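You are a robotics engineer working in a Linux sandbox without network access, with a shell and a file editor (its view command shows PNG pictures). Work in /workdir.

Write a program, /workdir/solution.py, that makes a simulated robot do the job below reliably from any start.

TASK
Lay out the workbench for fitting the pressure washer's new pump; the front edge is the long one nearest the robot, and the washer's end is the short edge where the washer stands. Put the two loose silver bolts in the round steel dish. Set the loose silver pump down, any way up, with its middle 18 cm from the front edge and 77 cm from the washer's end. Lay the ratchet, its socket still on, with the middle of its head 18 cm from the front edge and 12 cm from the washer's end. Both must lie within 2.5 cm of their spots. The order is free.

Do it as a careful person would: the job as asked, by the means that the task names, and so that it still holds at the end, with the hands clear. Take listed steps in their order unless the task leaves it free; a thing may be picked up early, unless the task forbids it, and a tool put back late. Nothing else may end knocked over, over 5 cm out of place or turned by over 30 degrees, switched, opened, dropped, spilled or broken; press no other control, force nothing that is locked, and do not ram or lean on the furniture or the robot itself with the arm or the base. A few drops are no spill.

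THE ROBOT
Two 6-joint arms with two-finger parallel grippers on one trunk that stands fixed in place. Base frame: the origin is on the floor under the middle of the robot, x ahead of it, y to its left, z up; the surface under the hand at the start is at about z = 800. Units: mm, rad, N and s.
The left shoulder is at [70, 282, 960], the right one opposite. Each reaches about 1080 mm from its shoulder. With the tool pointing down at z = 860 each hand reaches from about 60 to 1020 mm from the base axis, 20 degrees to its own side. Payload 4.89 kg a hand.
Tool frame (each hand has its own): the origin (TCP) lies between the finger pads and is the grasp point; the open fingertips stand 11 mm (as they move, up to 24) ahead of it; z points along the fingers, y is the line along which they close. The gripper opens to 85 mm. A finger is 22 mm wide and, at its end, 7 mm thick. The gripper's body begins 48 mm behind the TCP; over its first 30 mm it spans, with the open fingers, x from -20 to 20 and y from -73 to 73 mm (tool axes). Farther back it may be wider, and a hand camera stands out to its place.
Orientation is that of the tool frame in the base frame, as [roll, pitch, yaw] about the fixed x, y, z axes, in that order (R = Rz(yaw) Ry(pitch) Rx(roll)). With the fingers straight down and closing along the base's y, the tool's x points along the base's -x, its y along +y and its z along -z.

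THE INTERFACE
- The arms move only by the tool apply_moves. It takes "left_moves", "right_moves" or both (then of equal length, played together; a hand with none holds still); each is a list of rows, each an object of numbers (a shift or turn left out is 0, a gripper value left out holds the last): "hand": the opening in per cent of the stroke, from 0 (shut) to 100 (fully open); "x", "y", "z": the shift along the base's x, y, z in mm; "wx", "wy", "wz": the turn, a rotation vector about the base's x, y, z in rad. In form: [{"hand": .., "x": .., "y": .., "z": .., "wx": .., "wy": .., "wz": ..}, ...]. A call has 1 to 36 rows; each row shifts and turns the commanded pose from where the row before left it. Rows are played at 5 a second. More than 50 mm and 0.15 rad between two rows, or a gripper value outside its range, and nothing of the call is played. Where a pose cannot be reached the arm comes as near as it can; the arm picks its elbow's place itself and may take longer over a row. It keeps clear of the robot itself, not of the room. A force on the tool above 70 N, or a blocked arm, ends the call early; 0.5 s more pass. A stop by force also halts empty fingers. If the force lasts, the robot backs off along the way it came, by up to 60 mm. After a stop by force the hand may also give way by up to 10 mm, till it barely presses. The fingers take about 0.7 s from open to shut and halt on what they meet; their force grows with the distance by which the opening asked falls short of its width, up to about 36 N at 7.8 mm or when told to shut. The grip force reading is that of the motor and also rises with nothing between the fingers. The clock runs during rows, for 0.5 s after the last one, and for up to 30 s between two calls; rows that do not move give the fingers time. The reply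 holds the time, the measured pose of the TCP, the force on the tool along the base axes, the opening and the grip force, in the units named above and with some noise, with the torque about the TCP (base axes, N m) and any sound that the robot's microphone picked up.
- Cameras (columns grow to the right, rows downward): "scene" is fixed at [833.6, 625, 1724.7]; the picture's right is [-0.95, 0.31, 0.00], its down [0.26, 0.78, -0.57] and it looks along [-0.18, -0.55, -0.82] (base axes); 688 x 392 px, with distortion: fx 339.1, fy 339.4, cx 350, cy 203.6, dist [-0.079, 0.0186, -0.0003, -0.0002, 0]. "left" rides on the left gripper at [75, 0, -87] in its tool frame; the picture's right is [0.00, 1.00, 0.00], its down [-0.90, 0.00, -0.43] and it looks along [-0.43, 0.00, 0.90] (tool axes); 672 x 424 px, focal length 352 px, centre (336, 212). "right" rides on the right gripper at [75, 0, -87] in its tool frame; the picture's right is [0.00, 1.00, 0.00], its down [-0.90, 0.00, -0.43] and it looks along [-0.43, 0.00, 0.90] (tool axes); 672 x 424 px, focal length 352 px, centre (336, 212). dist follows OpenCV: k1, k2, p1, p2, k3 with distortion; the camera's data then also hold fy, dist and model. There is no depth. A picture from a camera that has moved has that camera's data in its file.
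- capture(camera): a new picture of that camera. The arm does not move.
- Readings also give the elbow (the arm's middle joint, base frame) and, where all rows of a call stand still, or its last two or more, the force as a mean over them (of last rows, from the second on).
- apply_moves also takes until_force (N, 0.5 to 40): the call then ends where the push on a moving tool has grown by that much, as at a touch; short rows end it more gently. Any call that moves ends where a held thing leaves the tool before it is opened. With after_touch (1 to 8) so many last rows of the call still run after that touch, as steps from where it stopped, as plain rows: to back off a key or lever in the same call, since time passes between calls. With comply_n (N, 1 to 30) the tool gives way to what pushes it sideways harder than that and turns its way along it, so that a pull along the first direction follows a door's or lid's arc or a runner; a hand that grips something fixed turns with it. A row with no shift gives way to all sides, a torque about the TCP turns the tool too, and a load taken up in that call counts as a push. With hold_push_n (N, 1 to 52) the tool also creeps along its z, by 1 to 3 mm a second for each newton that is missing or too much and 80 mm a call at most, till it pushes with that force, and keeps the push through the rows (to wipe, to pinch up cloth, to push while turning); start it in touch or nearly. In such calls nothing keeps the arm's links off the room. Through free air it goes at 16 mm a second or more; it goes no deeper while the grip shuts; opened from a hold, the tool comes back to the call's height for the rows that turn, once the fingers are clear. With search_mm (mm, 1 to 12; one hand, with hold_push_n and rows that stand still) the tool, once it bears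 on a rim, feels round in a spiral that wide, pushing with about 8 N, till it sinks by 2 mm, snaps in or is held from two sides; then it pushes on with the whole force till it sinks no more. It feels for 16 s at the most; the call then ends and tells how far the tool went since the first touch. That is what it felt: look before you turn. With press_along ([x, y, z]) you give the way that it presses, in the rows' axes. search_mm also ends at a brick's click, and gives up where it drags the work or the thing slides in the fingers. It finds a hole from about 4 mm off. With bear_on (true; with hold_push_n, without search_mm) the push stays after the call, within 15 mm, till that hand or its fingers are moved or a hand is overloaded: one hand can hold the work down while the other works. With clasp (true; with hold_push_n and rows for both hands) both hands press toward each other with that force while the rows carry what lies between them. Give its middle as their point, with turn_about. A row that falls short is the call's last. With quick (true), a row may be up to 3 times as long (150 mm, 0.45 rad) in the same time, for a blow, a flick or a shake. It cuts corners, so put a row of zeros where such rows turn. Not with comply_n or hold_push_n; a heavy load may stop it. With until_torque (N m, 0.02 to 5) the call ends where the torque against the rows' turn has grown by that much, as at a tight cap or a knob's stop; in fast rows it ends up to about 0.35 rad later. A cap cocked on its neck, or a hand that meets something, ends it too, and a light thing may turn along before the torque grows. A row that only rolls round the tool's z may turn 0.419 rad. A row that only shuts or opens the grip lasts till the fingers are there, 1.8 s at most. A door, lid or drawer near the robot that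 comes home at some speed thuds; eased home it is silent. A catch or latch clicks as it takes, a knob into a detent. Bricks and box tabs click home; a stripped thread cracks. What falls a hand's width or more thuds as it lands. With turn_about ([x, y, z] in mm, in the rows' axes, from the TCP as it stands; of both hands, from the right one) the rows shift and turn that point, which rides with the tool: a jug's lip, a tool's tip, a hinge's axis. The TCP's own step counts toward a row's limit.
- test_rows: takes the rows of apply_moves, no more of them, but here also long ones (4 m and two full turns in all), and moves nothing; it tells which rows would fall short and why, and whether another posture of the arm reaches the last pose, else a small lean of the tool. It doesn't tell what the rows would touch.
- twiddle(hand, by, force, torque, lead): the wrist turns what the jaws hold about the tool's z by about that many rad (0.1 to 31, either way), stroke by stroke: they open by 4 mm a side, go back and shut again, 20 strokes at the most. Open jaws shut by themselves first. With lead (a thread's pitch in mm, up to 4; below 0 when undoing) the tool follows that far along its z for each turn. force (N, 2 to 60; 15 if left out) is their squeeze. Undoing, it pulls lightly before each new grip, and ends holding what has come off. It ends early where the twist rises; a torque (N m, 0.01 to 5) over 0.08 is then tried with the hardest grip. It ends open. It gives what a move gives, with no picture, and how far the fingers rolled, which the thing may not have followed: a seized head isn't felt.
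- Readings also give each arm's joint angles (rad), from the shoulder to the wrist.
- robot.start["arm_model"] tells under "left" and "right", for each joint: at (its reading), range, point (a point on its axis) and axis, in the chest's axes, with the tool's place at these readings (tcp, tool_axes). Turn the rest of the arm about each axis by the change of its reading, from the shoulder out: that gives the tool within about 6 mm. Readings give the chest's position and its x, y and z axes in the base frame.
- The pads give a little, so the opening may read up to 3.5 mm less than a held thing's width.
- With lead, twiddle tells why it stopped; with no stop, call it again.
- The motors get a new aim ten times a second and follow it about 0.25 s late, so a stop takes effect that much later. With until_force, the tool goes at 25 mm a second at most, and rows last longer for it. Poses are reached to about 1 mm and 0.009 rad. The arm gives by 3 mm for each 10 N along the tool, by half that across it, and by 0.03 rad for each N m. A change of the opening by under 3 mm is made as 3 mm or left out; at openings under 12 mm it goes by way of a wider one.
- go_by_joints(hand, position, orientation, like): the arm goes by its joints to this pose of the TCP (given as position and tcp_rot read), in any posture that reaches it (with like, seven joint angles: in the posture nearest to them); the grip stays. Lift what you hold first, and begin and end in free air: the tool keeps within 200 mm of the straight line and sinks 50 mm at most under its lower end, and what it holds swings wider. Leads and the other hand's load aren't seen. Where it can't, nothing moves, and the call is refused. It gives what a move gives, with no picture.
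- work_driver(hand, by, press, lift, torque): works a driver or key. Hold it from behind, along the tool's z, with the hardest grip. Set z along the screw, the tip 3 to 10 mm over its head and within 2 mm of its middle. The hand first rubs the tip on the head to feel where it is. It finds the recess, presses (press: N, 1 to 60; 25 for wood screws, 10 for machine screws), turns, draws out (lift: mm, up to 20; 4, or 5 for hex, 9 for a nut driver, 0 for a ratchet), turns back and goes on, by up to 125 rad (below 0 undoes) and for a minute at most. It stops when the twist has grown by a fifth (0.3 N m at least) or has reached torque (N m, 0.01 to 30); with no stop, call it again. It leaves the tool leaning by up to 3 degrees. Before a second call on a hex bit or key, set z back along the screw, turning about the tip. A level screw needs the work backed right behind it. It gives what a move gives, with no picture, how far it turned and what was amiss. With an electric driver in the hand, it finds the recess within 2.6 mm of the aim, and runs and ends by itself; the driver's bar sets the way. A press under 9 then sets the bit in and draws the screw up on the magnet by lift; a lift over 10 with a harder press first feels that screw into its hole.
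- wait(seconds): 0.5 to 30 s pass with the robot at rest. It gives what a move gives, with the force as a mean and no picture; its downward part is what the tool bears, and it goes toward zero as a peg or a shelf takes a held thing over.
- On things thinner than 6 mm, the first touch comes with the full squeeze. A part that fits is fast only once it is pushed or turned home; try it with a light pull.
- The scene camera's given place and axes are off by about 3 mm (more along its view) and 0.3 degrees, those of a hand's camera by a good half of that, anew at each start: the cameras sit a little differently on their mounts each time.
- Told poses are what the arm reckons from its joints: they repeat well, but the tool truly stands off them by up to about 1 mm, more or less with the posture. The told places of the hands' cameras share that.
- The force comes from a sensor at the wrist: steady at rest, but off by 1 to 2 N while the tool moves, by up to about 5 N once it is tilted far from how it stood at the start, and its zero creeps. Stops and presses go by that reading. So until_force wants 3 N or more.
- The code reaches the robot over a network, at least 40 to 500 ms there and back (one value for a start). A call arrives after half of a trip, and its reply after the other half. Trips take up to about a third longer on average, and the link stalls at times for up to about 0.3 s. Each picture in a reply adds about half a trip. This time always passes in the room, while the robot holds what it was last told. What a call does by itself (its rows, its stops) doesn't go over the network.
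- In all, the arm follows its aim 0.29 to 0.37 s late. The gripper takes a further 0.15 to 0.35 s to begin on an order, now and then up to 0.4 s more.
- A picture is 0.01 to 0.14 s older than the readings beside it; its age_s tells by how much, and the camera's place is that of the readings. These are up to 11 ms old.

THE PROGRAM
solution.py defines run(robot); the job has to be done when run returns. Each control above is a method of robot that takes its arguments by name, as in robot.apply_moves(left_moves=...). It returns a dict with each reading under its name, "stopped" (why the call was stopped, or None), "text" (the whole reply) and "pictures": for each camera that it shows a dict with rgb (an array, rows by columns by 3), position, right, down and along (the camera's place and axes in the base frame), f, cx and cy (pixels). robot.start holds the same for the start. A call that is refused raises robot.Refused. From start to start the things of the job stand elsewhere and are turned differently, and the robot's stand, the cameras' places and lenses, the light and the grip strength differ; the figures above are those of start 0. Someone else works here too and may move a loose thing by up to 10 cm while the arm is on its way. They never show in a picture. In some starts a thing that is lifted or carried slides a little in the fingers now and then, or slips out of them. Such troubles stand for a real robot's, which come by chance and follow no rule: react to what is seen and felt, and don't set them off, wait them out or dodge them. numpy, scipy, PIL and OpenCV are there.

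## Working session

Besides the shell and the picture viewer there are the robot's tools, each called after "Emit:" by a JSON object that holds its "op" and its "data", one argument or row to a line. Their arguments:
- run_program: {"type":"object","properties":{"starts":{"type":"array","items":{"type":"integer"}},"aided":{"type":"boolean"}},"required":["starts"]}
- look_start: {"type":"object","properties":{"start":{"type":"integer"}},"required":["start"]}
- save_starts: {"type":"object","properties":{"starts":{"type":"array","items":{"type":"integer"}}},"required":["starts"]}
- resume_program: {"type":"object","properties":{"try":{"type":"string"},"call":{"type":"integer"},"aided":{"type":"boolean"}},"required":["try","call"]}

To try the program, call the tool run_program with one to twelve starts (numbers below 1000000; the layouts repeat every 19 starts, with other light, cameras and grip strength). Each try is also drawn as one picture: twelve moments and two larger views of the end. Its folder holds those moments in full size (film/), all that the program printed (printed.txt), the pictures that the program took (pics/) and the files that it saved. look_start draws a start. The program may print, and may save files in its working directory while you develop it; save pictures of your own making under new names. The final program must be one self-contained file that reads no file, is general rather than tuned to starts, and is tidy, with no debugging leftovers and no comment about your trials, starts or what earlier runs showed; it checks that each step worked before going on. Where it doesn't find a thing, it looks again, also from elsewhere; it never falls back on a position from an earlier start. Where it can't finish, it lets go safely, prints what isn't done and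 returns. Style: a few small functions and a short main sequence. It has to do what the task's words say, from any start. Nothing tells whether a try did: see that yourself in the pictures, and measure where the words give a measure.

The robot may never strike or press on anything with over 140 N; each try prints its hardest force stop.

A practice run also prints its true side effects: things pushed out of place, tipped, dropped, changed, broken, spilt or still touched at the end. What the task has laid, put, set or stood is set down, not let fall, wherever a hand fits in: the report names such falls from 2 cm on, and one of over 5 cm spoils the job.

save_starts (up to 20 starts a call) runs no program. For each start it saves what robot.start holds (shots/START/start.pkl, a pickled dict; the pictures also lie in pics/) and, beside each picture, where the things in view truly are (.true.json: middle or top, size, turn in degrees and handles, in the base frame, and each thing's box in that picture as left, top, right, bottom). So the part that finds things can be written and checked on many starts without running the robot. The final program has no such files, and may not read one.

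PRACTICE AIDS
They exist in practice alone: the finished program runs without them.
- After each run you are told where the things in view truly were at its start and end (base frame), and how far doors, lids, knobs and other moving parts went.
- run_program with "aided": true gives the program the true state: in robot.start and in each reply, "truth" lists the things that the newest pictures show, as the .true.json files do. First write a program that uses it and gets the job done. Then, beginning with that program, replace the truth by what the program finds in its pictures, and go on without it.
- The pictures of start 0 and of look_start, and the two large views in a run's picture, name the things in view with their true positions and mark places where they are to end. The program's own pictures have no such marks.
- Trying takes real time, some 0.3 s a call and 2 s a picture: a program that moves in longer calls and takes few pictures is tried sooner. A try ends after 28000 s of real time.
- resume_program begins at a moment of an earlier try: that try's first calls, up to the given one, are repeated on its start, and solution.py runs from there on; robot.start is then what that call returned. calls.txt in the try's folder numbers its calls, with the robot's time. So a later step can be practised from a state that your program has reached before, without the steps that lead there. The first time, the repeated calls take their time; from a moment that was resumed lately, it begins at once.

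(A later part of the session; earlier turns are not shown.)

View /workdir/runs/012_start101/film.png

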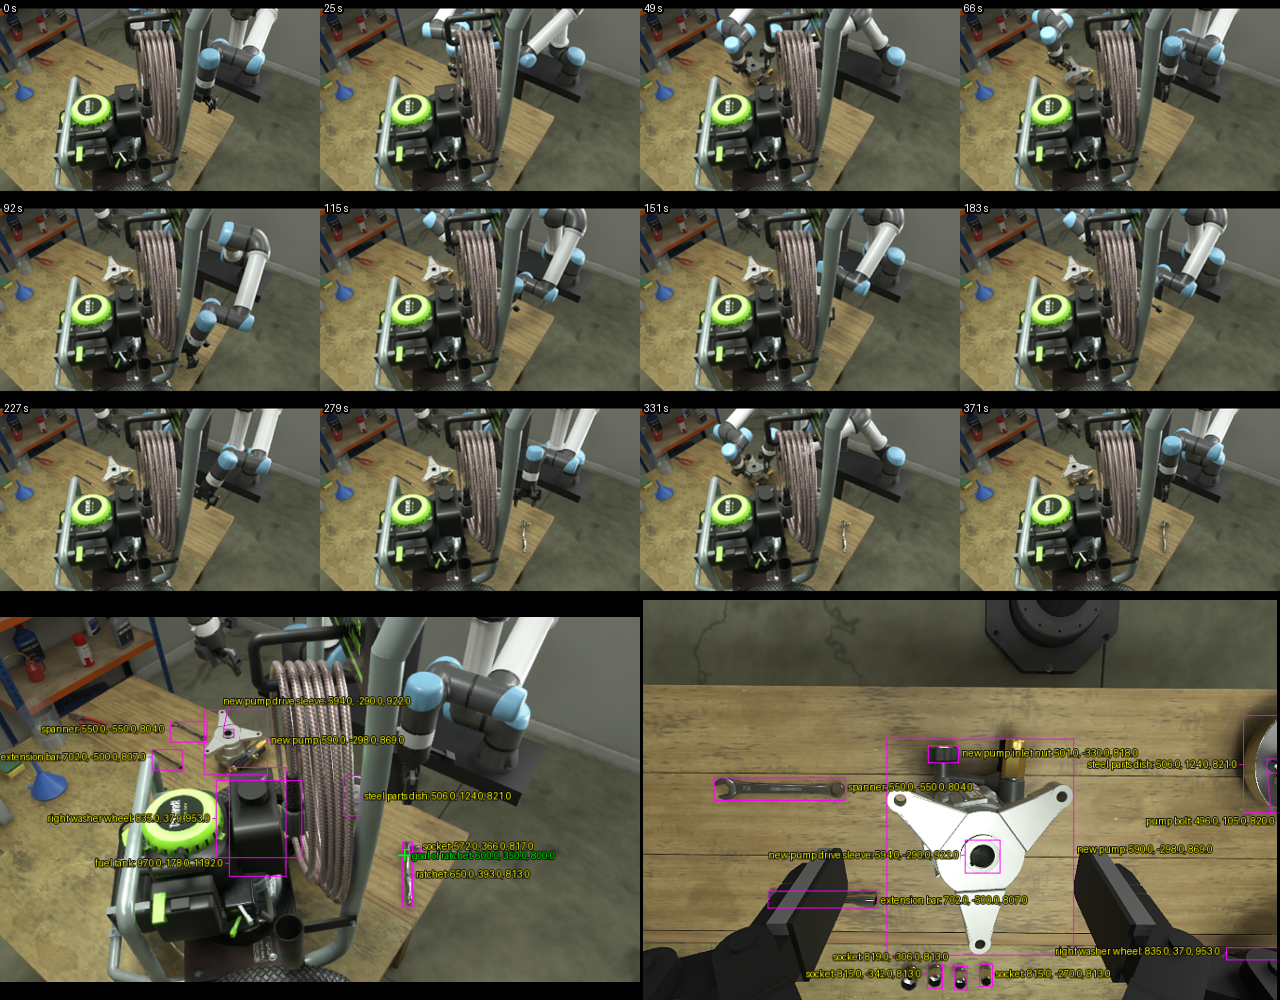

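Emit:
{"op": "run_program", "data": {
  "starts": [107,108,109,110,111,112,113,114,115,116,117,118]
}}

```text
start 107: the program ran to its end; ended at 318 s after 119 calls; force stops 0; side effects: none; picture: runs/013_start107/film.png
truly, at the start (base frame, mm): pump bolt middle [845.0, 287.0, 806.0], turned -138.0 degrees; steel parts dish middle [632.0, -7.0, 821.0], turned -86.0 degrees; pump bolt middle [932.0, 317.0, 806.0], turned 30.0 degrees; new pump middle [671.0, -206.0, 869.0], turned -86.0 degrees; workbench top [882.0, -324.0, 800.0], turned -90.0 degrees; ratchet middle [990.0, 274.0, 813.0], turned -126.0 degrees; new pump drive sleeve middle [675.0, -197.0, 921.0], turned to 35.0 degrees (shut 0.0, open 360.0); new pump inlet nut middle [583.0, -244.0, 820.0], turned to 18.7 degrees (shut 0.0, open 360.0); new pump soap barb middle [639.0, -129.0, 855.0], slid to 0.0 (shut 0.0, open 0.0); hose coupler middle [943.0, 246.0, 1169.0], turned -135.0 degrees; socket middle [865.0, -320.0, 813.0], turned -115.0 degrees; socket middle [869.0, -356.0, 813.0], turned -95.0 degrees; right washer wheel middle [885.0, -14.0, 953.0], turned to 0.0 degrees (shut 0.0, open 360.0); socket middle [865.0, -392.0, 813.0], turned -75.0 degrees; extension bar middle [752.0, -550.0, 807.0], turned 2.0 degrees
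truly, at the end (base frame, mm): pump bolt middle [649.0, -7.0, 820.0], turned -136.0 degrees; steel parts dish middle [632.0, -7.0, 821.0], turned -86.0 degrees; pump bolt middle [624.0, -27.0, 820.0], turned 34.0 degrees; new pump middle [641.0, -344.0, 869.0], turned -84.0 degrees; workbench top [882.0, -324.0, 800.0], turned -90.0 degrees; ratchet middle [710.0, 339.0, 813.0], turned -155.0 degrees; new pump drive sleeve middle [644.0, -336.0, 922.0], turned to 35.0 degrees (shut 0.0, open 360.0); ratchet reverse lever middle [661.0, 300.0, 817.0], turned to -25.0 degrees (shut -25.0, open 25.0); socket middle [630.0, 320.0, 817.0], turned -155.0 degrees; hose coupler middle [943.0, 246.0, 1169.0], turned -135.0 degrees; new pump inlet nut middle [555.0, -385.0, 818.0], turned to 31.2 degrees (shut 0.0, open 360.0); right washer wheel middle [885.0, -14.0, 953.0], turned to 0.0 degrees (shut 0.0, open 360.0); extension bar middle [752.0, -550.0, 807.0], turned 2.0 degrees; fuel tank middle [1020.0, 128.0, 1192.0], slid to -0.0 (shut 0.0, open 0.0); spanner middle [600.0, -600.0, 804.0], turned -90.0 degrees; old pump inlet nut middle [1016.0, 153.0, 876.0], turned to -0.0 degrees (shut 0.0, open 360.0)
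truly, parts that move: new pump drive sleeve turns from 0 (shut) to 360 (open) degrees: 35 at the start, 35 to 35 on the way, 35 at the end; new pump inlet nut turns from 0 (shut) to 360 (open) degrees: 18.7 at the start, 18.7 to 31.2 on the way, 31.2 at the end; new pump soap barb slides from 0 (shut) to 0 (open) mm: 0 at the start, 0 to 0 on the way, 0 at the end; right washer wheel turns from 0 (shut) to 360 (open) degrees: 0 at the start, 0 to 0 on the way, 0 at the end; fuel tank slides from 0 (shut) to 0 (open) mm: -0 at the start, -0 to -0 on the way, -0 at the end; old pump inlet nut turns from 0 (shut) to 360 (open) degrees: -0 at the start, -0 to -0 on the way, -0 at the end; ratchet reverse lever turns from -25 (shut) to 25 (open) degrees: -25 at the start, -25 to -25 on the way, -25 at the end; left washer wheel turns from 0 (shut) to 360 (open) degrees: 0 at the start, 0 to 0 on the way, 0 at the end
The workbench is laid out.

start 108: the program ran to its end; ended at 304 s after 121 calls; force stops 0; side effects: none; picture: runs/013_start108/film.png
truly, at the start (base frame, mm): pump bolt middle [795.0, 238.0, 806.0], turned -138.0 degrees; steel parts dish middle [568.0, -14.0, 821.0], turned 100.0 degrees; pump bolt middle [882.0, 267.0, 806.0], turned 30.0 degrees; new pump middle [540.0, -197.0, 869.0], turned -86.0 degrees; workbench top [832.0, -374.0, 800.0], turned -90.0 degrees; ratchet middle [940.0, 224.0, 813.0], turned -126.0 degrees; new pump drive sleeve middle [544.0, -188.0, 921.0], turned to 35.0 degrees (shut 0.0, open 360.0); socket middle [815.0, -370.0, 813.0], turned -115.0 degrees; socket middle [819.0, -406.0, 813.0], turned -95.0 degrees; socket middle [815.0, -442.0, 813.0], turned -75.0 degrees; socket middle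 [819.0, -478.0, 813.0], turned -55.0 degrees; extension bar middle [702.0, -600.0, 807.0], turned 2.0 degrees; new pump soap barb middle [508.0, -120.0, 855.0], slid to 0.0 (shut 0.0, open 0.0); hose coupler middle [893.0, 196.0, 1169.0], turned -135.0 degrees; spanner middle [550.0, -650.0, 804.0], turned -90.0 degrees; right washer wheel middle [835.0, -64.0, 953.0], turned to 0.0 degrees (shut 0.0, open 360.0)
truly, at the end (base frame, mm): pump bolt middle [587.0, -15.0, 820.0], turned -136.0 degrees; steel parts dish middle [568.0, -14.0, 821.0], turned 100.0 degrees; pump bolt middle [559.0, -35.0, 820.0], turned 33.0 degrees; new pump middle [590.0, -400.0, 869.0], turned -89.0 degrees; workbench top [832.0, -374.0, 800.0], turned -90.0 degrees; ratchet middle [656.0, 297.0, 813.0], turned -149.0 degrees; new pump drive sleeve middle [593.0, -392.0, 922.0], turned to 35.0 degrees (shut 0.0, open 360.0); ratchet reverse lever middle [611.0, 254.0, 817.0], turned to -25.0 degrees (shut -25.0, open 25.0); socket middle [577.0, 271.0, 817.0], turned -149.0 degrees; hose coupler middle [893.0, 196.0, 1169.0], turned -135.0 degrees; new pump inlet nut middle [501.0, -434.0, 818.0], turned to 31.0 degrees (shut 0.0, open 360.0); right washer wheel middle [835.0, -64.0, 953.0], turned to 0.0 degrees (shut 0.0, open 360.0); extension bar middle [702.0, -600.0, 807.0], turned 2.0 degrees; fuel tank middle [970.0, 78.0, 1192.0], slid to -0.0 (shut 0.0, open 0.0); spanner middle [550.0, -650.0, 804.0], turned -90.0 degrees; old pump inlet nut middle [966.0, 103.0, 876.0], turned to -0.0 degrees (shut 0.0, open 360.0)
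truly, parts that move: new pump drive sleeve turns from 0 (shut) to 360 (open) degrees: 35 at the start, 35 to 35 on the way, 35 at the end; new pump soap barb slides from 0 (shut) to 0 (open) mm: 0 at the start, 0 to 0 on the way, 0 at the end; right washer wheel turns from 0 (shut) to 360 (open) degrees: 0 at the start, 0 to 0 on the way, 0 at the end; fuel tank slides from 0 (shut) to 0 (open) mm: -0 at the start, -0 to -0 on the way, -0 at the end; engine switch turns from 0 (shut) to 90 (open) degrees: 0 at the start, 0 to 0 on the way, 0 at the end; new pump inlet nut turns from 0 (shut) to 360 (open) degrees: 18.7 at the start, 18.7 to 31 on the way, 31 at the end; old pump inlet nut turns from 0 (shut) to 360 (open) degrees: -0 at the start, -0 to -0 on the way, -0 at the end; left washer wheel turns from 0 (shut) to 360 (open) degrees: 0 at the start, 0 to 0 on the way, 0 at the end
The workbench is laid out.

start 109: the program ran to its end; ended at 300 s after 119 calls; force stops 0; side effects: none; picture: runs/013_start109/film.png
truly, at the start (base frame, mm): pump bolt middle [845.0, 388.0, 806.0], turned -138.0 degrees; steel parts dish middle [623.0, 130.0, 821.0], turned 99.0 degrees; pump bolt middle [932.0, 418.0, 806.0], turned 30.0 degrees; new pump middle [595.0, -106.0, 869.0], turned -86.0 degrees; workbench top [883.0, -223.0, 800.0], turned -90.0 degrees; ratchet middle [990.0, 374.0, 813.0], turned -126.0 degrees; new pump drive sleeve middle [599.0, -97.0, 921.0], turned to 35.0 degrees (shut 0.0, open 360.0); new pump inlet nut middle [507.0, -144.0, 820.0], turned to 18.8 degrees (shut 0.0, open 360.0); new pump soap barb middle [563.0, -29.0, 855.0], slid to 0.0 (shut 0.0, open 0.0); hose coupler middle [943.0, 346.0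, 1169.0], turned -135.0 degrees; right washer wheel middle [885.0, 87.0, 953.0], turned to 0.0 degrees (shut 0.0, open 360.0); socket middle [928.0, 320.0, 817.0], turned -126.0 degrees; fuel tank middle [1020.0, 228.0, 1192.0], slid to -0.0 (shut 0.0, open 0.0); spanner middle [600.0, -500.0, 804.0], turned -90.0 degrees; socket middle [865.0, -220.0, 813.0], turned -115.0 degrees; old pump inlet nut middle [1016.0, 253.0, 876.0], turned to -0.0 degrees (shut 0.0, open 360.0)
truly, at the end (base frame, mm): pump bolt middle [638.0, 129.0, 820.0], turned -137.0 degrees; steel parts dish middle [623.0, 130.0, 821.0], turned 99.0 degrees; pump bolt middle [609.0, 111.0, 820.0], turned 32.0 degrees; new pump middle [638.0, -245.0, 869.0], turned -86.0 degrees; workbench top [883.0, -223.0, 800.0], turned -90.0 degrees; ratchet middle [703.0, 434.0, 813.0], turned -154.0 degrees; new pump drive sleeve middle [641.0, -237.0, 922.0], turned to 35.0 degrees (shut 0.0, open 360.0); ratchet reverse lever middle [655.0, 395.0, 817.0], turned to -25.0 degrees (shut -25.0, open 25.0); socket middle [623.0, 415.0, 817.0], turned -154.0 degrees; hose coupler middle [943.0, 346.0, 1169.0], turned -135.0 degrees; new pump inlet nut middle [551.0, -283.0, 818.0], turned to 31.1 degrees (shut 0.0, open 360.0); right washer wheel middle [885.0, 87.0, 953.0], turned to 0.0 degrees (shut 0.0, open 360.0); extension bar middle [752.0, -450.0, 807.0], turned 2.0 degrees; fuel tank middle [1020.0, 228.0, 1192.0], slid to -0.0 (shut 0.0, open 0.0); spanner middle [600.0, -500.0, 804.0], turned -90.0 degrees; socket middle [865.0, -292.0, 813.0], turned -75.0 degrees
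truly, parts that move: new pump drive sleeve turns from 0 (shut) to 360 (open) degrees: 35 at the start, 35 to 35 on the way, 35 at the end; new pump inlet nut turns from 0 (shut) to 360 (open) degrees: 18.8 at the start, 18.8 to 31.1 on the way, 31.1 at the end; new pump soap barb slides from 0 (shut) to 0 (open) mm: 0 at the start, 0 to 0 on the way, 0 at the end; right washer wheel turns from 0 (shut) to 360 (open) degrees: 0 at the start, 0 to 0 on the way, 0 at the end; fuel tank slides from 0 (shut) to 0 (open) mm: -0 at the start, -0 to -0 on the way, -0 at the end; old pump inlet nut turns from 0 (shut) to 360 (open) degrees: -0 at the start, -0 to -0 on the way, -0 at the end; left washer wheel turns from 0 (shut) to 360 (open) degrees: 0 at the start, 0 to 0 on the way, 0 at the end; ratchet reverse lever turns from -25 (shut) to 25 (open) degrees: -25 at the start, -25 to -25 on the way, -25 at the end
The workbench is laid out.

start 110: the program ran to its end; ended at 344 s after 120 calls; force stops 0; side effects: none; picture: runs/013_start110/film.png
truly, at the start (base frame, mm): pump bolt middle [795.0, 238.0, 806.0], turned -138.0 degrees; steel parts dish middle [486.0, 27.0, 821.0], turned -157.0 degrees; pump bolt middle [882.0, 268.0, 806.0], turned 30.0 degrees; new pump middle [531.0, -176.0, 869.0], turned -86.0 degrees; workbench top [833.0, -373.0, 800.0], turned -90.0 degrees; ratchet middle [940.0, 224.0, 813.0], turned -126.0 degrees; new pump drive sleeve middle [535.0, -167.0, 921.0], turned to 35.0 degrees (shut 0.0, open 360.0); new pump inlet nut middle [443.0, -214.0, 820.0], turned to 18.7 degrees (shut 0.0, open 360.0); new pump soap barb middle [499.0, -99.0, 855.0], slid to 0.0 (shut 0.0, open 0.0); hose coupler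 middle [893.0, 196.0, 1169.0], turned -135.0 degrees; right washer wheel middle [835.0, -63.0, 953.0], turned to 0.0 degrees (shut 0.0, open 360.0); socket middle [878.0, 170.0, 817.0], turned -126.0 degrees
truly, at the end (base frame, mm): pump bolt middle [508.0, 28.0, 820.0], turned -136.0 degrees; steel parts dish middle [486.0, 27.0, 821.0], turned -157.0 degrees; pump bolt middle [478.0, 10.0, 820.0], turned 34.0 degrees; new pump middle [601.0, -391.0, 868.0], turned -84.0 degrees; workbench top [833.0, -373.0, 800.0], turned -90.0 degrees; ratchet middle [654.0, 294.0, 813.0], turned -149.0 degrees; new pump drive sleeve middle [610.0, -379.0, 919.0], turned to 35.0 degrees (shut 0.0, open 360.0); ratchet reverse lever middle [610.0, 251.0, 817.0], turned to -25.0 degrees (shut -25.0, open 25.0); socket middle [576.0, 267.0, 817.0], turned -149.0 degrees; hose coupler middle [893.0, 196.0, 1169.0], turned -135.0 degrees; new pump inlet nut middle [508.0, -433.0, 832.0], turned to 31.8 degrees (shut 0.0, open 360.0); right washer wheel middle [835.0, -63.0, 953.0], turned to 0.0 degrees (shut 0.0, open 360.0); extension bar middle [702.0, -600.0, 807.0], turned 2.0 degrees; fuel tank middle [970.0, 78.0, 1192.0], slid to -0.0 (shut 0.0, open 0.0); spanner middle [550.0, -650.0, 804.0], turned -90.0 degrees; old pump inlet nut middle [966.0, 103.0, 876.0], turned to -0.0 degrees (shut 0.0, open 360.0)
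truly, parts that move: new pump drive sleeve turns from 0 (shut) to 360 (open) degrees: 35 at the start, 35 to 35 on the way, 35 at the end; new pump inlet nut turns from 0 (shut) to 360 (open) degrees: 18.7 at the start, 18.7 to 31.8 on the way, 31.8 at the end; new pump soap barb slides from 0 (shut) to 0 (open) mm: 0 at the start, 0 to 0 on the way, 0 at the end; right washer wheel turns from 0 (shut) to 360 (open) degrees: 0 at the start, 0 to 0 on the way, 0 at the end; fuel tank slides from 0 (shut) to 0 (open) mm: -0 at the start, -0 to -0 on the way, -0 at the end; old pump inlet nut turns from 0 (shut) to 360 (open) degrees: -0 at the start, -0 to -0 on the way, -0 at the end; left washer wheel turns from 0 (shut) to 360 (open) degrees: 0 at the start, 0 to 0 on the way, 0 at the end; ratchet reverse lever turns from -25 (shut) to 25 (open) degrees: -25 at the start, -25 to -25 on the way, -25 at the end
The workbench is laid out.

start 111: the program ran to its end; ended at 305 s after 120 calls; force stops 0; side effects: none; picture: runs/013_start111/film.png
truly, at the start (base frame, mm): pump bolt middle [845.0, 288.0, 806.0], turned -138.0 degrees; steel parts dish middle [552.0, 28.0, 821.0], turned 51.0 degrees; pump bolt middle [932.0, 318.0, 806.0], turned 30.0 degrees; new pump middle [607.0, -178.0, 869.0], turned -86.0 degrees; workbench top [883.0, -323.0, 800.0], turned -90.0 degrees; ratchet middle [990.0, 274.0, 813.0], turned -126.0 degrees; new pump drive sleeve middle [611.0, -169.0, 921.0], turned to 35.0 degrees (shut 0.0, open 360.0); new pump inlet nut middle [519.0, -216.0, 820.0], turned to 18.7 degrees (shut 0.0, open 360.0); new pump soap barb middle [575.0, -101.0, 855.0], slid to 0.0 (shut 0.0, open 0.0); hose coupler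 middle [943.0, 246.0, 1169.0], turned -135.0 degrees
truly, at the end (base frame, mm): pump bolt middle [568.0, 27.0, 820.0], turned -137.0 degrees; steel parts dish middle [552.0, 28.0, 821.0], turned 51.0 degrees; pump bolt middle [542.0, 7.0, 820.0], turned 33.0 degrees; new pump middle [639.0, -354.0, 869.0], turned -86.0 degrees; workbench top [883.0, -323.0, 800.0], turned -90.0 degrees; ratchet middle [704.0, 338.0, 813.0], turned -153.0 degrees; new pump drive sleeve middle [643.0, -346.0, 922.0], turned to 35.0 degrees (shut 0.0, open 360.0); ratchet reverse lever middle [656.0, 298.0, 817.0], turned to -25.0 degrees (shut -25.0, open 25.0); socket middle [624.0, 317.0, 817.0], turned -153.0 degrees; hose coupler middle [943.0, 246.0, 1169.0], turned -135.0 degrees; new pump inlet nut middle [552.0, -392.0, 818.0], turned to 32.0 degrees (shut 0.0, open 360.0); right washer wheel middle [885.0, -13.0, 953.0], turned to 0.0 degrees (shut 0.0, open 360.0); extension bar middle [752.0, -550.0, 807.0], turned 2.0 degrees; fuel tank middle [1020.0, 128.0, 1192.0], slid to -0.0 (shut 0.0, open 0.0); spanner middle [600.0, -600.0, 804.0], turned -90.0 degrees; old pump inlet nut middle [1016.0, 153.0, 876.0], turned to -0.0 degrees (shut 0.0, open 360.0)
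truly, parts that move: new pump drive sleeve turns from 0 (shut) to 360 (open) degrees: 35 at the start, 35 to 35 on the way, 35 at the end; new pump inlet nut turns from 0 (shut) to 360 (open) degrees: 18.7 at the start, 18.7 to 32 on the way, 32 at the end; new pump soap barb slides from 0 (shut) to 0 (open) mm: 0 at the start, 0 to 0 on the way, 0 at the end; right washer wheel turns from 0 (shut) to 360 (open) degrees: 0 at the start, 0 to 0 on the way, 0 at the end; fuel tank slides from 0 (shut) to 0 (open) mm: -0 at the start, -0 to -0 on the way, -0 at the end; old pump inlet nut turns from 0 (shut) to 360 (open) degrees: -0 at the start, -0 to -0 on the way, -0 at the end; ratchet reverse lever turns from -25 (shut) to 25 (open) degrees: -25 at the start, -25 to -25 on the way, -25 at the end; left washer wheel turns from 0 (shut) to 360 (open) degrees: 0 at the start, 0 to 0 on the way, 0 at the end
The workbench is laid out.

start 112: the program ran to its end; ended at 348 s after 121 calls; force stops 0; side effects: none; picture: runs/013_start112/film.png
truly, at the start (base frame, mm): pump bolt middle [795.0, 238.0, 806.0], turned -138.0 degrees; steel parts dish middle [503.0, -23.0, 821.0], turned -18.0 degrees; pump bolt middle [882.0, 268.0, 806.0], turned 30.0 degrees; new pump middle [514.0, -263.0, 869.0], turned -86.0 degrees; workbench top [833.0, -373.0, 800.0], turned -90.0 degrees; ratchet middle [940.0, 224.0, 813.0], turned -126.0 degrees; new pump drive sleeve middle [518.0, -254.0, 921.0], turned to 35.0 degrees (shut 0.0, open 360.0); new pump inlet nut middle [426.0, -301.0, 820.0], turned to 18.7 degrees (shut 0.0, open 360.0); hose coupler middle [893.0, 196.0, 1169.0], turned -135.0 degrees; right washer wheel middle [835.0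, -63.0, 953.0], turned to 0.0 degrees (shut 0.0, open 360.0); fuel tank middle [970.0, 78.0, 1192.0], slid to -0.0 (shut 0.0, open 0.0); socket middle [878.0, 170.0, 817.0], turned -126.0 degrees; socket middle [815.0, -370.0, 813.0], turned -115.0 degrees; socket middle [819.0, -406.0, 813.0], turned -95.0 degrees; socket middle [815.0, -442.0, 813.0], turned -75.0 degrees; fuel cap middle [968.0, 75.0, 1272.0], turned -135.0 degrees
truly, at the end (base frame, mm): pump bolt middle [519.0, -18.0, 820.0], turned -136.0 degrees; steel parts dish middle [503.0, -23.0, 821.0], turned -18.0 degrees; pump bolt middle [491.0, -42.0, 820.0], turned 33.0 degrees; new pump middle [589.0, -398.0, 869.0], turned -89.0 degrees; workbench top [833.0, -373.0, 800.0], turned -90.0 degrees; ratchet middle [657.0, 293.0, 813.0], turned -154.0 degrees; new pump drive sleeve middle [593.0, -390.0, 922.0], turned to 35.0 degrees (shut 0.0, open 360.0); ratchet reverse lever middle [608.0, 253.0, 817.0], turned to -25.0 degrees (shut -25.0, open 25.0); socket middle [576.0, 273.0, 817.0], turned -154.0 degrees; hose coupler middle [893.0, 196.0, 1169.0], turned -135.0 degrees; new pump inlet nut middle [500.0, -432.0, 818.0], turned to 31.2 degrees (shut 0.0, open 360.0); right washer wheel middle [835.0, -63.0, 953.0], turned to 0.0 degrees (shut 0.0, open 360.0); extension bar middle [702.0, -600.0, 807.0], turned 2.0 degrees; fuel tank middle [970.0, 78.0, 1192.0], slid to -0.0 (shut 0.0, open 0.0); spanner middle [550.0, -650.0, 804.0], turned -90.0 degrees; old pump inlet nut middle [966.0, 103.0, 876.0], turned to -0.0 degrees (shut 0.0, open 360.0)
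truly, parts that move: new pump drive sleeve turns from 0 (shut) to 360 (open) degrees: 35 at the start, 35 to 35 on the way, 35 at the end; new pump inlet nut turns from 0 (shut) to 360 (open) degrees: 18.7 at the start, 18.7 to 31.2 on the way, 31.2 at the end; right washer wheel turns from 0 (shut) to 360 (open) degrees: 0 at the start, 0 to 0 on the way, 0 at the end; fuel tank slides from 0 (shut) to 0 (open) mm: -0 at the start, -0 to -0 on the way, -0 at the end; new pump soap barb slides from 0 (shut) to 0 (open) mm: 0 at the start, 0 to 0 on the way, 0 at the end; old pump inlet nut turns from 0 (shut) to 360 (open) degrees: -0 at the start, -0 to -0 on the way, -0 at the end; left washer wheel turns from 0 (shut) to 360 (open) degrees: 0 at the start, 0 to 0 on the way, 0 at the end; ratchet reverse lever turns from -25 (shut) to 25 (open) degrees: -25 at the start, -25 to -25 on the way, -25 at the end
The workbench is laid out.

start 113: the program ran to its end; ended at 390 s after 151 calls; force stops 0; side effects: none; picture: runs/013_start113/film.png
truly, at the start (base frame, mm): pump bolt middle [845.0, 287.0, 806.0], turned -138.0 degrees; steel parts dish middle [607.0, 69.0, 821.0], turned 23.0 degrees; pump bolt middle [932.0, 317.0, 806.0], turned 30.0 degrees; new pump middle [559.0, -127.0, 869.0], turned -86.0 degrees; workbench top [882.0, -324.0, 800.0], turned -90.0 degrees; ratchet middle [990.0, 274.0, 813.0], turned -126.0 degrees; new pump drive sleeve middle [563.0, -118.0, 921.0], turned to 35.0 degrees (shut 0.0, open 360.0); new pump inlet nut middle [471.0, -165.0, 820.0], turned to 17.9 degrees (shut 0.0, open 360.0); hose coupler middle [943.0, 246.0, 1169.0], turned -135.0 degrees; socket middle [928.0, 219.0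, 817.0], turned -126.0 degrees; right washer wheel middle [885.0, -14.0, 953.0], turned to 0.0 degrees (shut 0.0, open 360.0); socket middle [865.0, -320.0, 813.0], turned -115.0 degrees
truly, at the end (base frame, mm): pump bolt middle [626.0, 69.0, 820.0], turned -137.0 degrees; steel parts dish middle [607.0, 69.0, 821.0], turned 23.0 degrees; pump bolt middle [597.0, 50.0, 820.0], turned 34.0 degrees; new pump middle [651.0, -345.0, 868.0], turned -84.0 degrees; workbench top [882.0, -324.0, 800.0], turned -90.0 degrees; ratchet middle [704.0, 340.0, 813.0], turned -149.0 degrees; new pump drive sleeve middle [661.0, -333.0, 919.0], turned to 35.0 degrees (shut 0.0, open 360.0); ratchet reverse lever middle [659.0, 297.0, 817.0], turned to -25.0 degrees (shut -25.0, open 25.0); socket middle [625.0, 314.0, 817.0], turned -149.0 degrees; hose coupler middle [943.0, 246.0, 1169.0], turned -135.0 degrees; new pump inlet nut middle [558.0, -387.0, 832.0], turned to 31.4 degrees (shut 0.0, open 360.0); right washer wheel middle [885.0, -14.0, 953.0], turned to 0.0 degrees (shut 0.0, open 360.0); extension bar middle [752.0, -550.0, 807.0], turned 2.0 degrees; fuel tank middle [1020.0, 128.0, 1192.0], slid to -0.0 (shut 0.0, open 0.0); spanner middle [600.0, -600.0, 804.0], turned -90.0 degrees; old pump inlet nut middle [1016.0, 153.0, 876.0], turned to -0.0 degrees (shut 0.0, open 360.0)
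truly, parts that move: new pump drive sleeve turns from 0 (shut) to 360 (open) degrees: 35 at the start, 35 to 35 on the way, 35 at the end; new pump inlet nut turns from 0 (shut) to 360 (open) degrees: 17.9 at the start, 17.9 to 31.4 on the way, 31.4 at the end; right washer wheel turns from 0 (shut) to 360 (open) degrees: 0 at the start, 0 to 0 on the way, 0 at the end; fuel tank slides from 0 (shut) to 0 (open) mm: -0 at the start, -0 to -0 on the way, -0 at the end; new pump soap barb slides from 0 (shut) to 0 (open) mm: 0 at the start, 0 to 0 on the way, 0 at the end; old pump inlet nut turns from 0 (shut) to 360 (open) degrees: -0 at the start, -0 to -0 on the way, -0 at the end; ratchet reverse lever turns from -25 (shut) to 25 (open) degrees: -25 at the start, -25 to -25 on the way, -25 at the end; left washer wheel turns from 0 (shut) to 360 (open) degrees: 0 at the start, 0 to 0 on the way, 0 at the end
The workbench is laid out.

start 114: the program ran to its end; ended at 311 s after 118 calls; force stops 0; side effects: none; picture: runs/013_start114/film.png
truly, at the start (base frame, mm): pump bolt middle [845.0, 338.0, 806.0], turned -138.0 degrees; steel parts dish middle [615.0, 124.0, 821.0], turned 89.0 degrees; pump bolt middle [932.0, 368.0, 806.0], turned 30.0 degrees; new pump middle [560.0, -65.0, 868.0], turned -83.0 degrees; workbench top [883.0, -273.0, 800.0], turned -90.0 degrees; ratchet middle [990.0, 324.0, 813.0], turned -126.0 degrees; new pump drive sleeve middle [569.0, -52.0, 919.0], turned to 35.0 degrees (shut 0.0, open 360.0); new pump inlet nut middle [468.0, -108.0, 832.0], turned to 16.7 degrees (shut 0.0, open 360.0); new pump soap barb middle [525.0, 11.0, 852.0], slid to 0.0 (shut 0.0, open 0.0); hose coupler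 middle [943.0, 296.0, 1169.0], turned -135.0 degrees
truly, at the end (base frame, mm): pump bolt middle [631.0, 121.0, 820.0], turned -136.0 degrees; steel parts dish middle [615.0, 124.0, 821.0], turned 89.0 degrees; pump bolt middle [604.0, 102.0, 820.0], turned 34.0 degrees; new pump middle [636.0, -296.0, 869.0], turned -88.0 degrees; workbench top [883.0, -273.0, 800.0], turned -90.0 degrees; ratchet middle [705.0, 388.0, 813.0], turned -154.0 degrees; new pump drive sleeve middle [640.0, -288.0, 921.0], turned to 35.0 degrees (shut 0.0, open 360.0); ratchet reverse lever middle [657.0, 348.0, 817.0], turned to -25.0 degrees (shut -25.0, open 25.0); socket middle [625.0, 368.0, 817.0], turned -154.0 degrees; hose coupler middle [943.0, 296.0, 1169.0], turned -135.0 degrees; new pump inlet nut middle [547.0, -331.0, 819.0], turned to 23.6 degrees (shut 0.0, open 360.0); right washer wheel middle [885.0, 37.0, 953.0], turned to 0.0 degrees (shut 0.0, open 360.0); extension bar middle [752.0, -500.0, 807.0], turned 2.0 degrees; fuel tank middle [1020.0, 178.0, 1192.0], slid to -0.0 (shut 0.0, open 0.0); spanner middle [600.0, -550.0, 804.0], turned -90.0 degrees; old pump inlet nut middle [1016.0, 203.0, 876.0], turned to -0.0 degrees (shut 0.0, open 360.0)
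truly, parts that move: new pump drive sleeve turns from 0 (shut) to 360 (open) degrees: 35 at the start, 35 to 35 on the way, 35 at the end; new pump inlet nut turns from 0 (shut) to 360 (open) degrees: 16.7 at the start, 16.7 to 23.6 on the way, 23.6 at the end; new pump soap barb slides from 0 (shut) to 0 (open) mm: 0 at the start, 0 to 0 on the way, 0 at the end; right washer wheel turns from 0 (shut) to 360 (open) degrees: 0 at the start, 0 to 0 on the way, 0 at the end; fuel tank slides from 0 (shut) to 0 (open) mm: -0 at the start, -0 to -0 on the way, -0 at the end; old pump inlet nut turns from 0 (shut) to 360 (open) degrees: -0 at the start, -0 to -0 on the way, -0 at the end; ratchet reverse lever turns from -25 (shut) to 25 (open) degrees: -25 at the start, -25 to -25 on the way, -25 at the end; left washer wheel turns from 0 (shut) to 360 (open) degrees: 0 at the start, 0 to 0 on the way, 0 at the end
The workbench is laid out.

start 115: the program ran to its end; ended at 377 s after 137 calls; force stops 0; side effects: none; picture: runs/013_start115/film.png
truly, at the start (base frame, mm): pump bolt middle [845.0, 287.0, 806.0], turned -138.0 degrees; steel parts dish middle [590.0, 46.0, 821.0], turned -12.0 degrees; pump bolt middle [932.0, 317.0, 806.0], turned 30.0 degrees; new pump middle [559.0, -144.0, 868.0], turned -83.0 degrees; workbench top [882.0, -324.0, 800.0], turned -90.0 degrees; ratchet middle [990.0, 274.0, 813.0], turned -126.0 degrees; new pump drive sleeve middle [568.0, -131.0, 919.0], turned to 35.0 degrees (shut 0.0, open 360.0); new pump inlet nut middle [467.0, -187.0, 832.0], turned to 16.9 degrees (shut 0.0, open 360.0); new pump soap barb middle [524.0, -68.0, 852.0], slid to 0.0 (shut 0.0, open 0.0); hose coupler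 middle [943.0, 246.0, 1169.0], turned -135.0 degrees; right washer wheel middle [885.0, -14.0, 953.0], turned to 0.0 degrees (shut 0.0, open 360.0); socket middle [865.0, -320.0, 813.0], turned -115.0 degrees; fuel tank middle [1020.0, 128.0, 1192.0], slid to -0.0 (shut 0.0, open 0.0)
truly, at the end (base frame, mm): pump bolt middle [608.0, 51.0, 820.0], turned -135.0 degrees; steel parts dish middle [590.0, 46.0, 821.0], turned -12.0 degrees; pump bolt middle [581.0, 29.0, 820.0], turned 33.0 degrees; new pump middle [640.0, -347.0, 869.0], turned -86.0 degrees; workbench top [882.0, -324.0, 800.0], turned -90.0 degrees; ratchet middle [713.0, 342.0, 813.0], turned -154.0 degrees; new pump drive sleeve middle [643.0, -339.0, 922.0], turned to 35.0 degrees (shut 0.0, open 360.0); ratchet reverse lever middle [665.0, 302.0, 817.0], turned to -25.0 degrees (shut -25.0, open 25.0); socket middle [632.0, 322.0, 817.0], turned -154.0 degrees; hose coupler middle [943.0, 246.0, 1169.0], turned -135.0 degrees; new pump inlet nut middle [552.0, -384.0, 819.0], turned to 28.3 degrees (shut 0.0, open 360.0); right washer wheel middle [885.0, -14.0, 953.0], turned to 0.0 degrees (shut 0.0, open 360.0); extension bar middle [752.0, -550.0, 807.0], turned 2.0 degrees; fuel tank middle [1020.0, 128.0, 1192.0], slid to -0.0 (shut 0.0, open 0.0); spanner middle [600.0, -600.0, 804.0], turned -90.0 degrees; old pump inlet nut middle [1016.0, 153.0, 876.0], turned to -0.0 degrees (shut 0.0, open 360.0)
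truly, parts that move: new pump drive sleeve turns from 0 (shut) to 360 (open) degrees: 35 at the start, 35 to 35 on the way, 35 at the end; new pump inlet nut turns from 0 (shut) to 360 (open) degrees: 16.9 at the start, 16.9 to 31.1 on the way, 28.3 at the end; new pump soap barb slides from 0 (shut) to 0 (open) mm: 0 at the start, 0 to 0 on the way, 0 at the end; right washer wheel turns from 0 (shut) to 360 (open) degrees: 0 at the start, 0 to 0 on the way, 0 at the end; fuel tank slides from 0 (shut) to 0 (open) mm: -0 at the start, -0 to -0 on the way, -0 at the end; old pump inlet nut turns from 0 (shut) to 360 (open) degrees: -0 at the start, -0 to -0 on the way, -0 at the end; left washer wheel turns from 0 (shut) to 360 (open) degrees: 0 at the start, 0 to 0 on the way, 0 at the end; choke lever turns from -25 (shut) to 25 (open) degrees: 25 at the start, 25 to 25 on the way, 25 at the end
The workbench is laid out.

start 116: the program ran to its end; ended at 302 s after 121 calls; force stops 0; side effects: none; picture: runs/013_start116/film.png
truly, at the start (base frame, mm): pump bolt middle [845.0, 287.0, 806.0], turned -138.0 degrees; steel parts dish middle [567.0, 72.0, 821.0], turned -28.0 degrees; pump bolt middle [932.0, 317.0, 806.0], turned 30.0 degrees; new pump middle [591.0, -219.0, 869.0], turned -86.0 degrees; workbench top [882.0, -324.0, 800.0], turned -90.0 degrees; ratchet middle [990.0, 274.0, 813.0], turned -126.0 degrees; new pump drive sleeve middle [595.0, -210.0, 921.0], turned to 35.0 degrees (shut 0.0, open 360.0); new pump soap barb middle [559.0, -142.0, 855.0], slid to 0.0 (shut 0.0, open 0.0); new pump inlet nut middle [503.0, -257.0, 820.0], turned to 18.7 degrees (shut 0.0, open 360.0); hose coupler middle [943.0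, 246.0, 1169.0], turned -135.0 degrees; right washer wheel middle [885.0, -14.0, 953.0], turned to 0.0 degrees (shut 0.0, open 360.0)
truly, at the end (base frame, mm): pump bolt middle [588.0, 70.0, 820.0], turned -136.0 degrees; steel parts dish middle [567.0, 72.0, 821.0], turned -28.0 degrees; pump bolt middle [562.0, 51.0, 820.0], turned 34.0 degrees; new pump middle [651.0, -342.0, 868.0], turned -86.0 degrees; workbench top [882.0, -324.0, 800.0], turned -90.0 degrees; ratchet middle [705.0, 347.0, 813.0], turned -149.0 degrees; new pump drive sleeve middle [661.0, -330.0, 919.0], turned to 35.0 degrees (shut 0.0, open 360.0); ratchet reverse lever middle [660.0, 303.0, 817.0], turned to -25.0 degrees (shut -25.0, open 25.0); socket middle [626.0, 320.0, 817.0], turned -149.0 degrees; hose coupler middle [943.0, 246.0, 1169.0], turned -135.0 degrees; new pump inlet nut middle [557.0, -381.0, 832.0], turned to 31.4 degrees (shut 0.0, open 360.0); right washer wheel middle [885.0, -14.0, 953.0], turned to 0.0 degrees (shut 0.0, open 360.0); extension bar middle [752.0, -550.0, 807.0], turned 2.0 degrees; fuel tank middle [1020.0, 128.0, 1192.0], slid to -0.0 (shut 0.0, open 0.0); spanner middle [600.0, -600.0, 804.0], turned -90.0 degrees; old pump inlet nut middle [1016.0, 153.0, 876.0], turned to -0.0 degrees (shut 0.0, open 360.0)
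truly, parts that move: new pump drive sleeve turns from 0 (shut) to 360 (open) degrees: 35 at the start, 35 to 35 on the way, 35 at the end; new pump soap barb slides from 0 (shut) to 0 (open) mm: 0 at the start, 0 to 0 on the way, 0 at the end; new pump inlet nut turns from 0 (shut) to 360 (open) degrees: 18.7 at the start, 18.7 to 31.4 on the way, 31.4 at the end; right washer wheel turns from 0 (shut) to 360 (open) degrees: 0 at the start, 0 to 0 on the way, 0 at the end; fuel tank slides from 0 (shut) to 0 (open) mm: -0 at the start, -0 to -0 on the way, -0 at the end; old pump inlet nut turns from 0 (shut) to 360 (open) degrees: -0 at the start, -0 to -0 on the way, -0 at the end; left washer wheel turns from 0 (shut) to 360 (open) degrees: 0 at the start, 0 to 0 on the way, 0 at the end; ratchet reverse lever turns from -25 (shut) to 25 (open) degrees: -25 at the start, -25 to -25 on the way, -25 at the end
The workbench is laid out.

start 117: the program ran to its end; ended at 338 s after 121 calls; force stops 0; side effects: none; picture: runs/013_start117/film.png
truly, at the start (base frame, mm): pump bolt middle [845.0, 287.0, 806.0], turned -138.0 degrees; steel parts dish middle [563.0, 87.0, 821.0], turned -110.0 degrees; pump bolt middle [932.0, 317.0, 806.0], turned 30.0 degrees; new pump middle [602.0, -185.0, 869.0], turned -86.0 degrees; workbench top [882.0, -324.0, 800.0], turned -90.0 degrees; ratchet middle [990.0, 274.0, 813.0], turned -126.0 degrees; new pump drive sleeve middle [605.0, -176.0, 921.0], turned to 35.0 degrees (shut 0.0, open 360.0); new pump inlet nut middle [514.0, -223.0, 820.0], turned to 18.8 degrees (shut 0.0, open 360.0); new pump soap barb middle [570.0, -108.0, 855.0], slid to 0.0 (shut 0.0, open 0.0); socket middle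 [865.0, -320.0, 813.0], turned -115.0 degrees; socket middle [869.0, -356.0, 813.0], turned -95.0 degrees; socket middle [865.0, -392.0, 813.0], turned -75.0 degrees; hose coupler middle [943.0, 246.0, 1169.0], turned -135.0 degrees; socket middle [869.0, -428.0, 813.0], turned -55.0 degrees; extension bar middle [752.0, -550.0, 807.0], turned 2.0 degrees; right washer wheel middle [885.0, -14.0, 953.0], turned to 0.0 degrees (shut 0.0, open 360.0)
truly, at the end (base frame, mm): steel parts dish middle [563.0, 87.0, 821.0], turned -110.0 degrees; new pump middle [649.0, -343.0, 868.0], turned -85.0 degrees; workbench top [882.0, -324.0, 800.0], turned -90.0 degrees; ratchet middle [705.0, 335.0, 813.0], turned -154.0 degrees; new pump drive sleeve middle [659.0, -330.0, 919.0], turned to 35.0 degrees (shut 0.0, open 360.0); ratchet reverse lever middle [657.0, 296.0, 817.0], turned to -25.0 degrees (shut -25.0, open 25.0); socket middle [625.0, 316.0, 817.0], turned -154.0 degrees; hose coupler middle [943.0, 246.0, 1169.0], turned -135.0 degrees; new pump inlet nut middle [556.0, -384.0, 832.0], turned to 31.3 degrees (shut 0.0, open 360.0); right washer wheel middle [885.0, -14.0, 953.0], turned to 0.0 degrees (shut 0.0, open 360.0); extension bar middle [752.0, -550.0, 807.0], turned 2.0 degrees; fuel tank middle [1020.0, 128.0, 1192.0], slid to -0.0 (shut 0.0, open 0.0); spanner middle [600.0, -600.0, 804.0], turned -90.0 degrees; old pump inlet nut middle [1016.0, 153.0, 876.0], turned to -0.0 degrees (shut 0.0, open 360.0); socket middle [865.0, -392.0, 813.0], turned -75.0 degrees; socket middle [865.0, -320.0, 813.0], turned -115.0 degrees
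truly, parts that move: new pump drive sleeve turns from 0 (shut) to 360 (open) degrees: 35 at the start, 35 to 35 on the way, 35 at the end; new pump inlet nut turns from 0 (shut) to 360 (open) degrees: 18.8 at the start, 18.8 to 31.3 on the way, 31.3 at the end; new pump soap barb slides from 0 (shut) to 0 (open) mm: 0 at the start, 0 to 0 on the way, 0 at the end; right washer wheel turns from 0 (shut) to 360 (open) degrees: 0 at the start, 0 to 0 on the way, 0 at the end; fuel tank slides from 0 (shut) to 0 (open) mm: -0 at the start, -0 to -0 on the way, -0 at the end; old pump inlet nut turns from 0 (shut) to 360 (open) degrees: -0 at the start, -0 to -0 on the way, -0 at the end; engine switch turns from 0 (shut) to 90 (open) degrees: 0 at the start, 0 to 0 on the way, 0 at the end; left washer wheel turns from 0 (shut) to 360 (open) degrees: 0 at the start, 0 to 0 on the way, 0 at the end
The workbench is laid out.

start 118: the program ran to its end; ended at 326 s after 119 calls; force stops 0; side effects: none; picture: runs/013_start118/film.png
truly, at the start (base frame, mm): pump bolt middle [845.0, 287.0, 806.0], turned -138.0 degrees; steel parts dish middle [577.0, 18.0, 821.0], turned -11.0 degrees; pump bolt middle [932.0, 317.0, 806.0], turned 30.0 degrees; new pump middle [596.0, -222.0, 869.0], turned -86.0 degrees; workbench top [882.0, -324.0, 800.0], turned -90.0 degrees; ratchet middle [990.0, 274.0, 813.0], turned -126.0 degrees; new pump drive sleeve middle [599.0, -213.0, 921.0], turned to 35.0 degrees (shut 0.0, open 360.0); new pump inlet nut middle [508.0, -260.0, 820.0], turned to 18.7 degrees (shut 0.0, open 360.0); hose coupler middle [943.0, 246.0, 1169.0], turned -135.0 degrees; socket middle [865.0, -320.0, 813.0], turned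 -115.0 degrees; socket middle [869.0, -356.0, 813.0], turned -95.0 degrees; extension bar middle [752.0, -550.0, 807.0], turned 2.0 degrees; socket middle [865.0, -392.0, 813.0], turned -75.0 degrees; socket middle [869.0, -428.0, 813.0], turned -55.0 degrees; spanner middle [600.0, -600.0, 804.0], turned -90.0 degrees; socket middle [928.0, 219.0, 817.0], turned -126.0 degrees
truly, at the end (base frame, mm): pump bolt middle [595.0, 19.0, 820.0], turned -136.0 degrees; steel parts dish middle [577.0, 18.0, 821.0], turned -11.0 degrees; pump bolt middle [569.0, -1.0, 820.0], turned 34.0 degrees; new pump middle [641.0, -352.0, 869.0], turned -86.0 degrees; workbench top [882.0, -324.0, 800.0], turned -90.0 degrees; ratchet middle [706.0, 339.0, 813.0], turned -154.0 degrees; new pump drive sleeve middle [644.0, -344.0, 922.0], turned to 35.0 degrees (shut 0.0, open 360.0); ratchet reverse lever middle [657.0, 300.0, 817.0], turned to -25.0 degrees (shut -25.0, open 25.0); socket middle [625.0, 320.0, 817.0], turned -154.0 degrees; hose coupler middle [943.0, 246.0, 1169.0], turned -135.0 degrees; new pump inlet nut middle [554.0, -389.0, 818.0], turned to 31.1 degrees (shut 0.0, open 360.0); right washer wheel middle [885.0, -14.0, 953.0], turned to 0.0 degrees (shut 0.0, open 360.0); extension bar middle [752.0, -550.0, 807.0], turned 2.0 degrees; fuel tank middle [1020.0, 128.0, 1192.0], slid to -0.0 (shut 0.0, open 0.0); spanner middle [600.0, -600.0, 804.0], turned -90.0 degrees; old pump inlet nut middle [1016.0, 153.0, 876.0], turned to -0.0 degrees (shut 0.0, open 360.0)
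truly, parts that move: new pump drive sleeve turns from 0 (shut) to 360 (open) degrees: 35 at the start, 35 to 35 on the way, 35 at the end; new pump inlet nut turns from 0 (shut) to 360 (open) degrees: 18.7 at the start, 18.7 to 31.1 on the way, 31.1 at the end; right washer wheel turns from 0 (shut) to 360 (open) degrees: 0 at the start, 0 to 0 on the way, 0 at the end; fuel tank slides from 0 (shut) to 0 (open) mm: -0 at the start, -0 to -0 on the way, -0 at the end; old pump inlet nut turns from 0 (shut) to 360 (open) degrees: -0 at the start, -0 to -0 on the way, -0 at the end; new pump soap barb slides from 0 (shut) to 0 (open) mm: 0 at the start, 0 to 0 on the way, 0 at the end; left engine lug slides from 0 (shut) to 0 (open) mm: 0 at the start, 0 to 0 on the way, 0 at the end; left washer wheel turns from 0 (shut) to 360 (open) degrees: 0 at the start, 0 to 0 on the way, 0 at the end
The workbench is laid out.
```

```bash
cd /workdir; cat runs/013_start11[357]/printed.txt; ls runs/013_start113/*.pkl | xargs -n1 basename | tr '\n' ' '; echo; ls runs/013_start115/*.pkl | xargs -n1 basename | tr '\n' ' '; echo;  ls runs/013_start117/*.pkl | xargs -n1 basename | tr '\n' ' '; cat dev/mos.py; cat dev/ev.py; grep -h stopped runs/01[23]*/log.txt | sed 's/.*stopped in row [0-9]*//' | sort | uniq -c
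```

```text
The workbench is laid out.
The workbench is laid out.
The workbench is laid out.
v00_l_survey_bench.pkl v01_r_survey_bench.pkl v02_l_survey_bench.pkl v03_r_survey_bench.pkl v04_l_survey_bench.pkl v05_r_survey_bench.pkl v06_r_locate_pump.pkl v07_r_take_pump.pkl v08_r_locate_pump.pkl v09_r_locate_dish.pkl v10_l_search.pkl v11_l_pick_up.pkl v12_r_locate_dish.pkl v13_r_locate_dish.pkl v14_r_locate_dish.pkl v15_l_search.pkl v16_l_pick_up.pkl v17_r_locate_dish.pkl v18_r_locate_dish.pkl v19_r_locate_dish.pkl v20_l_search.pkl v21_l_pick_up.pkl v22_l_search.pkl v23_r_locate_pump.pkl v24_r_take_pump.pkl v25_r_locate_pump.pkl v26_r_locate_dish.pkl v27_l_search.pkl 
v00_l_survey_bench.pkl v01_r_survey_bench.pkl v02_r_locate_pump.pkl v03_r_take_pump.pkl v04_r_locate_pump.pkl v05_r_locate_dish.pkl v06_l_search.pkl v07_l_pick_up.pkl v08_r_locate_dish.pkl v09_r_locate_dish.pkl v10_r_locate_dish.pkl v11_l_search.pkl v12_l_pick_up.pkl v13_r_locate_dish.pkl v14_r_locate_dish.pkl v15_r_locate_dish.pkl v16_l_search.pkl v17_l_pick_up.pkl v18_l_search.pkl v19_r_locate_pump.pkl v20_r_take_pump.pkl v21_r_locate_pump.pkl v22_r_locate_dish.pkl v23_l_search.pkl 
v00_l_survey_bench.pkl v01_r_survey_bench.pkl v02_r_locate_pump.pkl v03_r_take_pump.pkl v04_r_locate_pump.pkl v05_r_locate_dish.pkl v06_l_search.pkl v07_l_pick_up.pkl v08_r_locate_dish.pkl v09_r_locate_dish.pkl v10_r_locate_dish.pkl v11_l_search.pkl v12_l_pick_up.pkl v13_r_locate_dish.pkl v14_r_locate_dish.pkl v15_r_locate_dish.pkl v16_l_search.pkl v17_l_pick_up.pkl v18_l_search.pkl v19_r_locate_pump.pkl v20_r_locate_dish.pkl v21_l_search.pkl import sys,pickle,cv2,numpy as np
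def pic(f):
    if f.endswith('.png'): return cv2.imread(f)[:,:,::-1]
    r=pickle.load(open(f,'rb')); r=r.get('pictures',{'a':r}); return list(r.values())[0]['rgb']
def mosaic(ims,cols,out='/workdir/dev/v.png',scale=1):
    ims=[cv2.resize(np.ascontiguousarray(i),None,fx=scale,fy=scale,interpolation=cv2.INTER_AREA if scale<1 else cv2.INTER_CUBIC) for i in ims]
    h=max(i.shape[0] for i in ims);w=max(i.shape[1] for i in ims)
    ims=[np.pad(i,((0,h-i.shape[0]),(0,w-i.shape[1]),(0,0))) for i in ims]
    while len(ims)%cols: ims.append(ims[0]*0)
    cv2.imwrite(out,np.vstack([np.hstack(ims[k:k+cols]) for k in range(0,len(ims),cols)])[:,:,::-1])
if __name__=='__main__':
    mosaic([pic(f) for f in sys.argv[3:]],int(sys.argv[1]),scale=float(sys.argv[2]))
import sys,glob,pickle,time,types; sys.path.insert(0,'dev')
import numpy as np, cv2
np.set_printoptions(precision=1,suppress=True,linewidth=220)
def mod(*parts):
    m=types.ModuleType('m'); exec(''.join(open(f'/workdir/dev/parts/{p}.py').read() for p in parts),m.__dict__); return m
V=mod('1_head','3_vision'); TR=mod('1_head','3_truth')
def files(pat,runs='0*'): return sorted(glob.glob(f'/workdir/runs/{runs}/v*{pat}.pkl'))
def ld(f): return pickle.load(open(f,'rb'))
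def nm(f): return f.split('/')[-2].replace('_start','s')+'/'+f.split('/')[-1][1:3]
LOG=[]
_pk=V.TopView.peaks
def pk(self,score,least,apart):
    LOG.append([round(float(score[p]),2) for p in V.islice(_pk(self,score,-1,apart),4)]); return _pk(self,score,least,apart)
V.TopView.peaks=pk
CORN={0:(470,470),1:(470,420),2:(470,420),3:(470,420),4:(470,420),5:(520,470),6:(420,470),7:(470,420),8:(470,470),9:(470,370),10:(420,470),11:(420,370),12:(470,420),13:(420,370),14:(470,520),15:(420,370),16:(470,420),17:(420,370),18:(470,420)}
def corner(f): return np.array([*CORN[int(f.split('/')[-2].split('start')[1])%19],800.])
     98  (left hand): the force
     10  (left hand): the force 
```

```bash
cd /workdir; python3 dev/mos.py 2 0.9 runs/013_start113/v0[0-5]*.pkl runs/013_start117/v20*.pkl runs/013_start117/v21*.pkl; ls runs/01[123]*/v02* | grep survey
```

```text
runs/013_start113/v02_l_survey_bench.pkl
```

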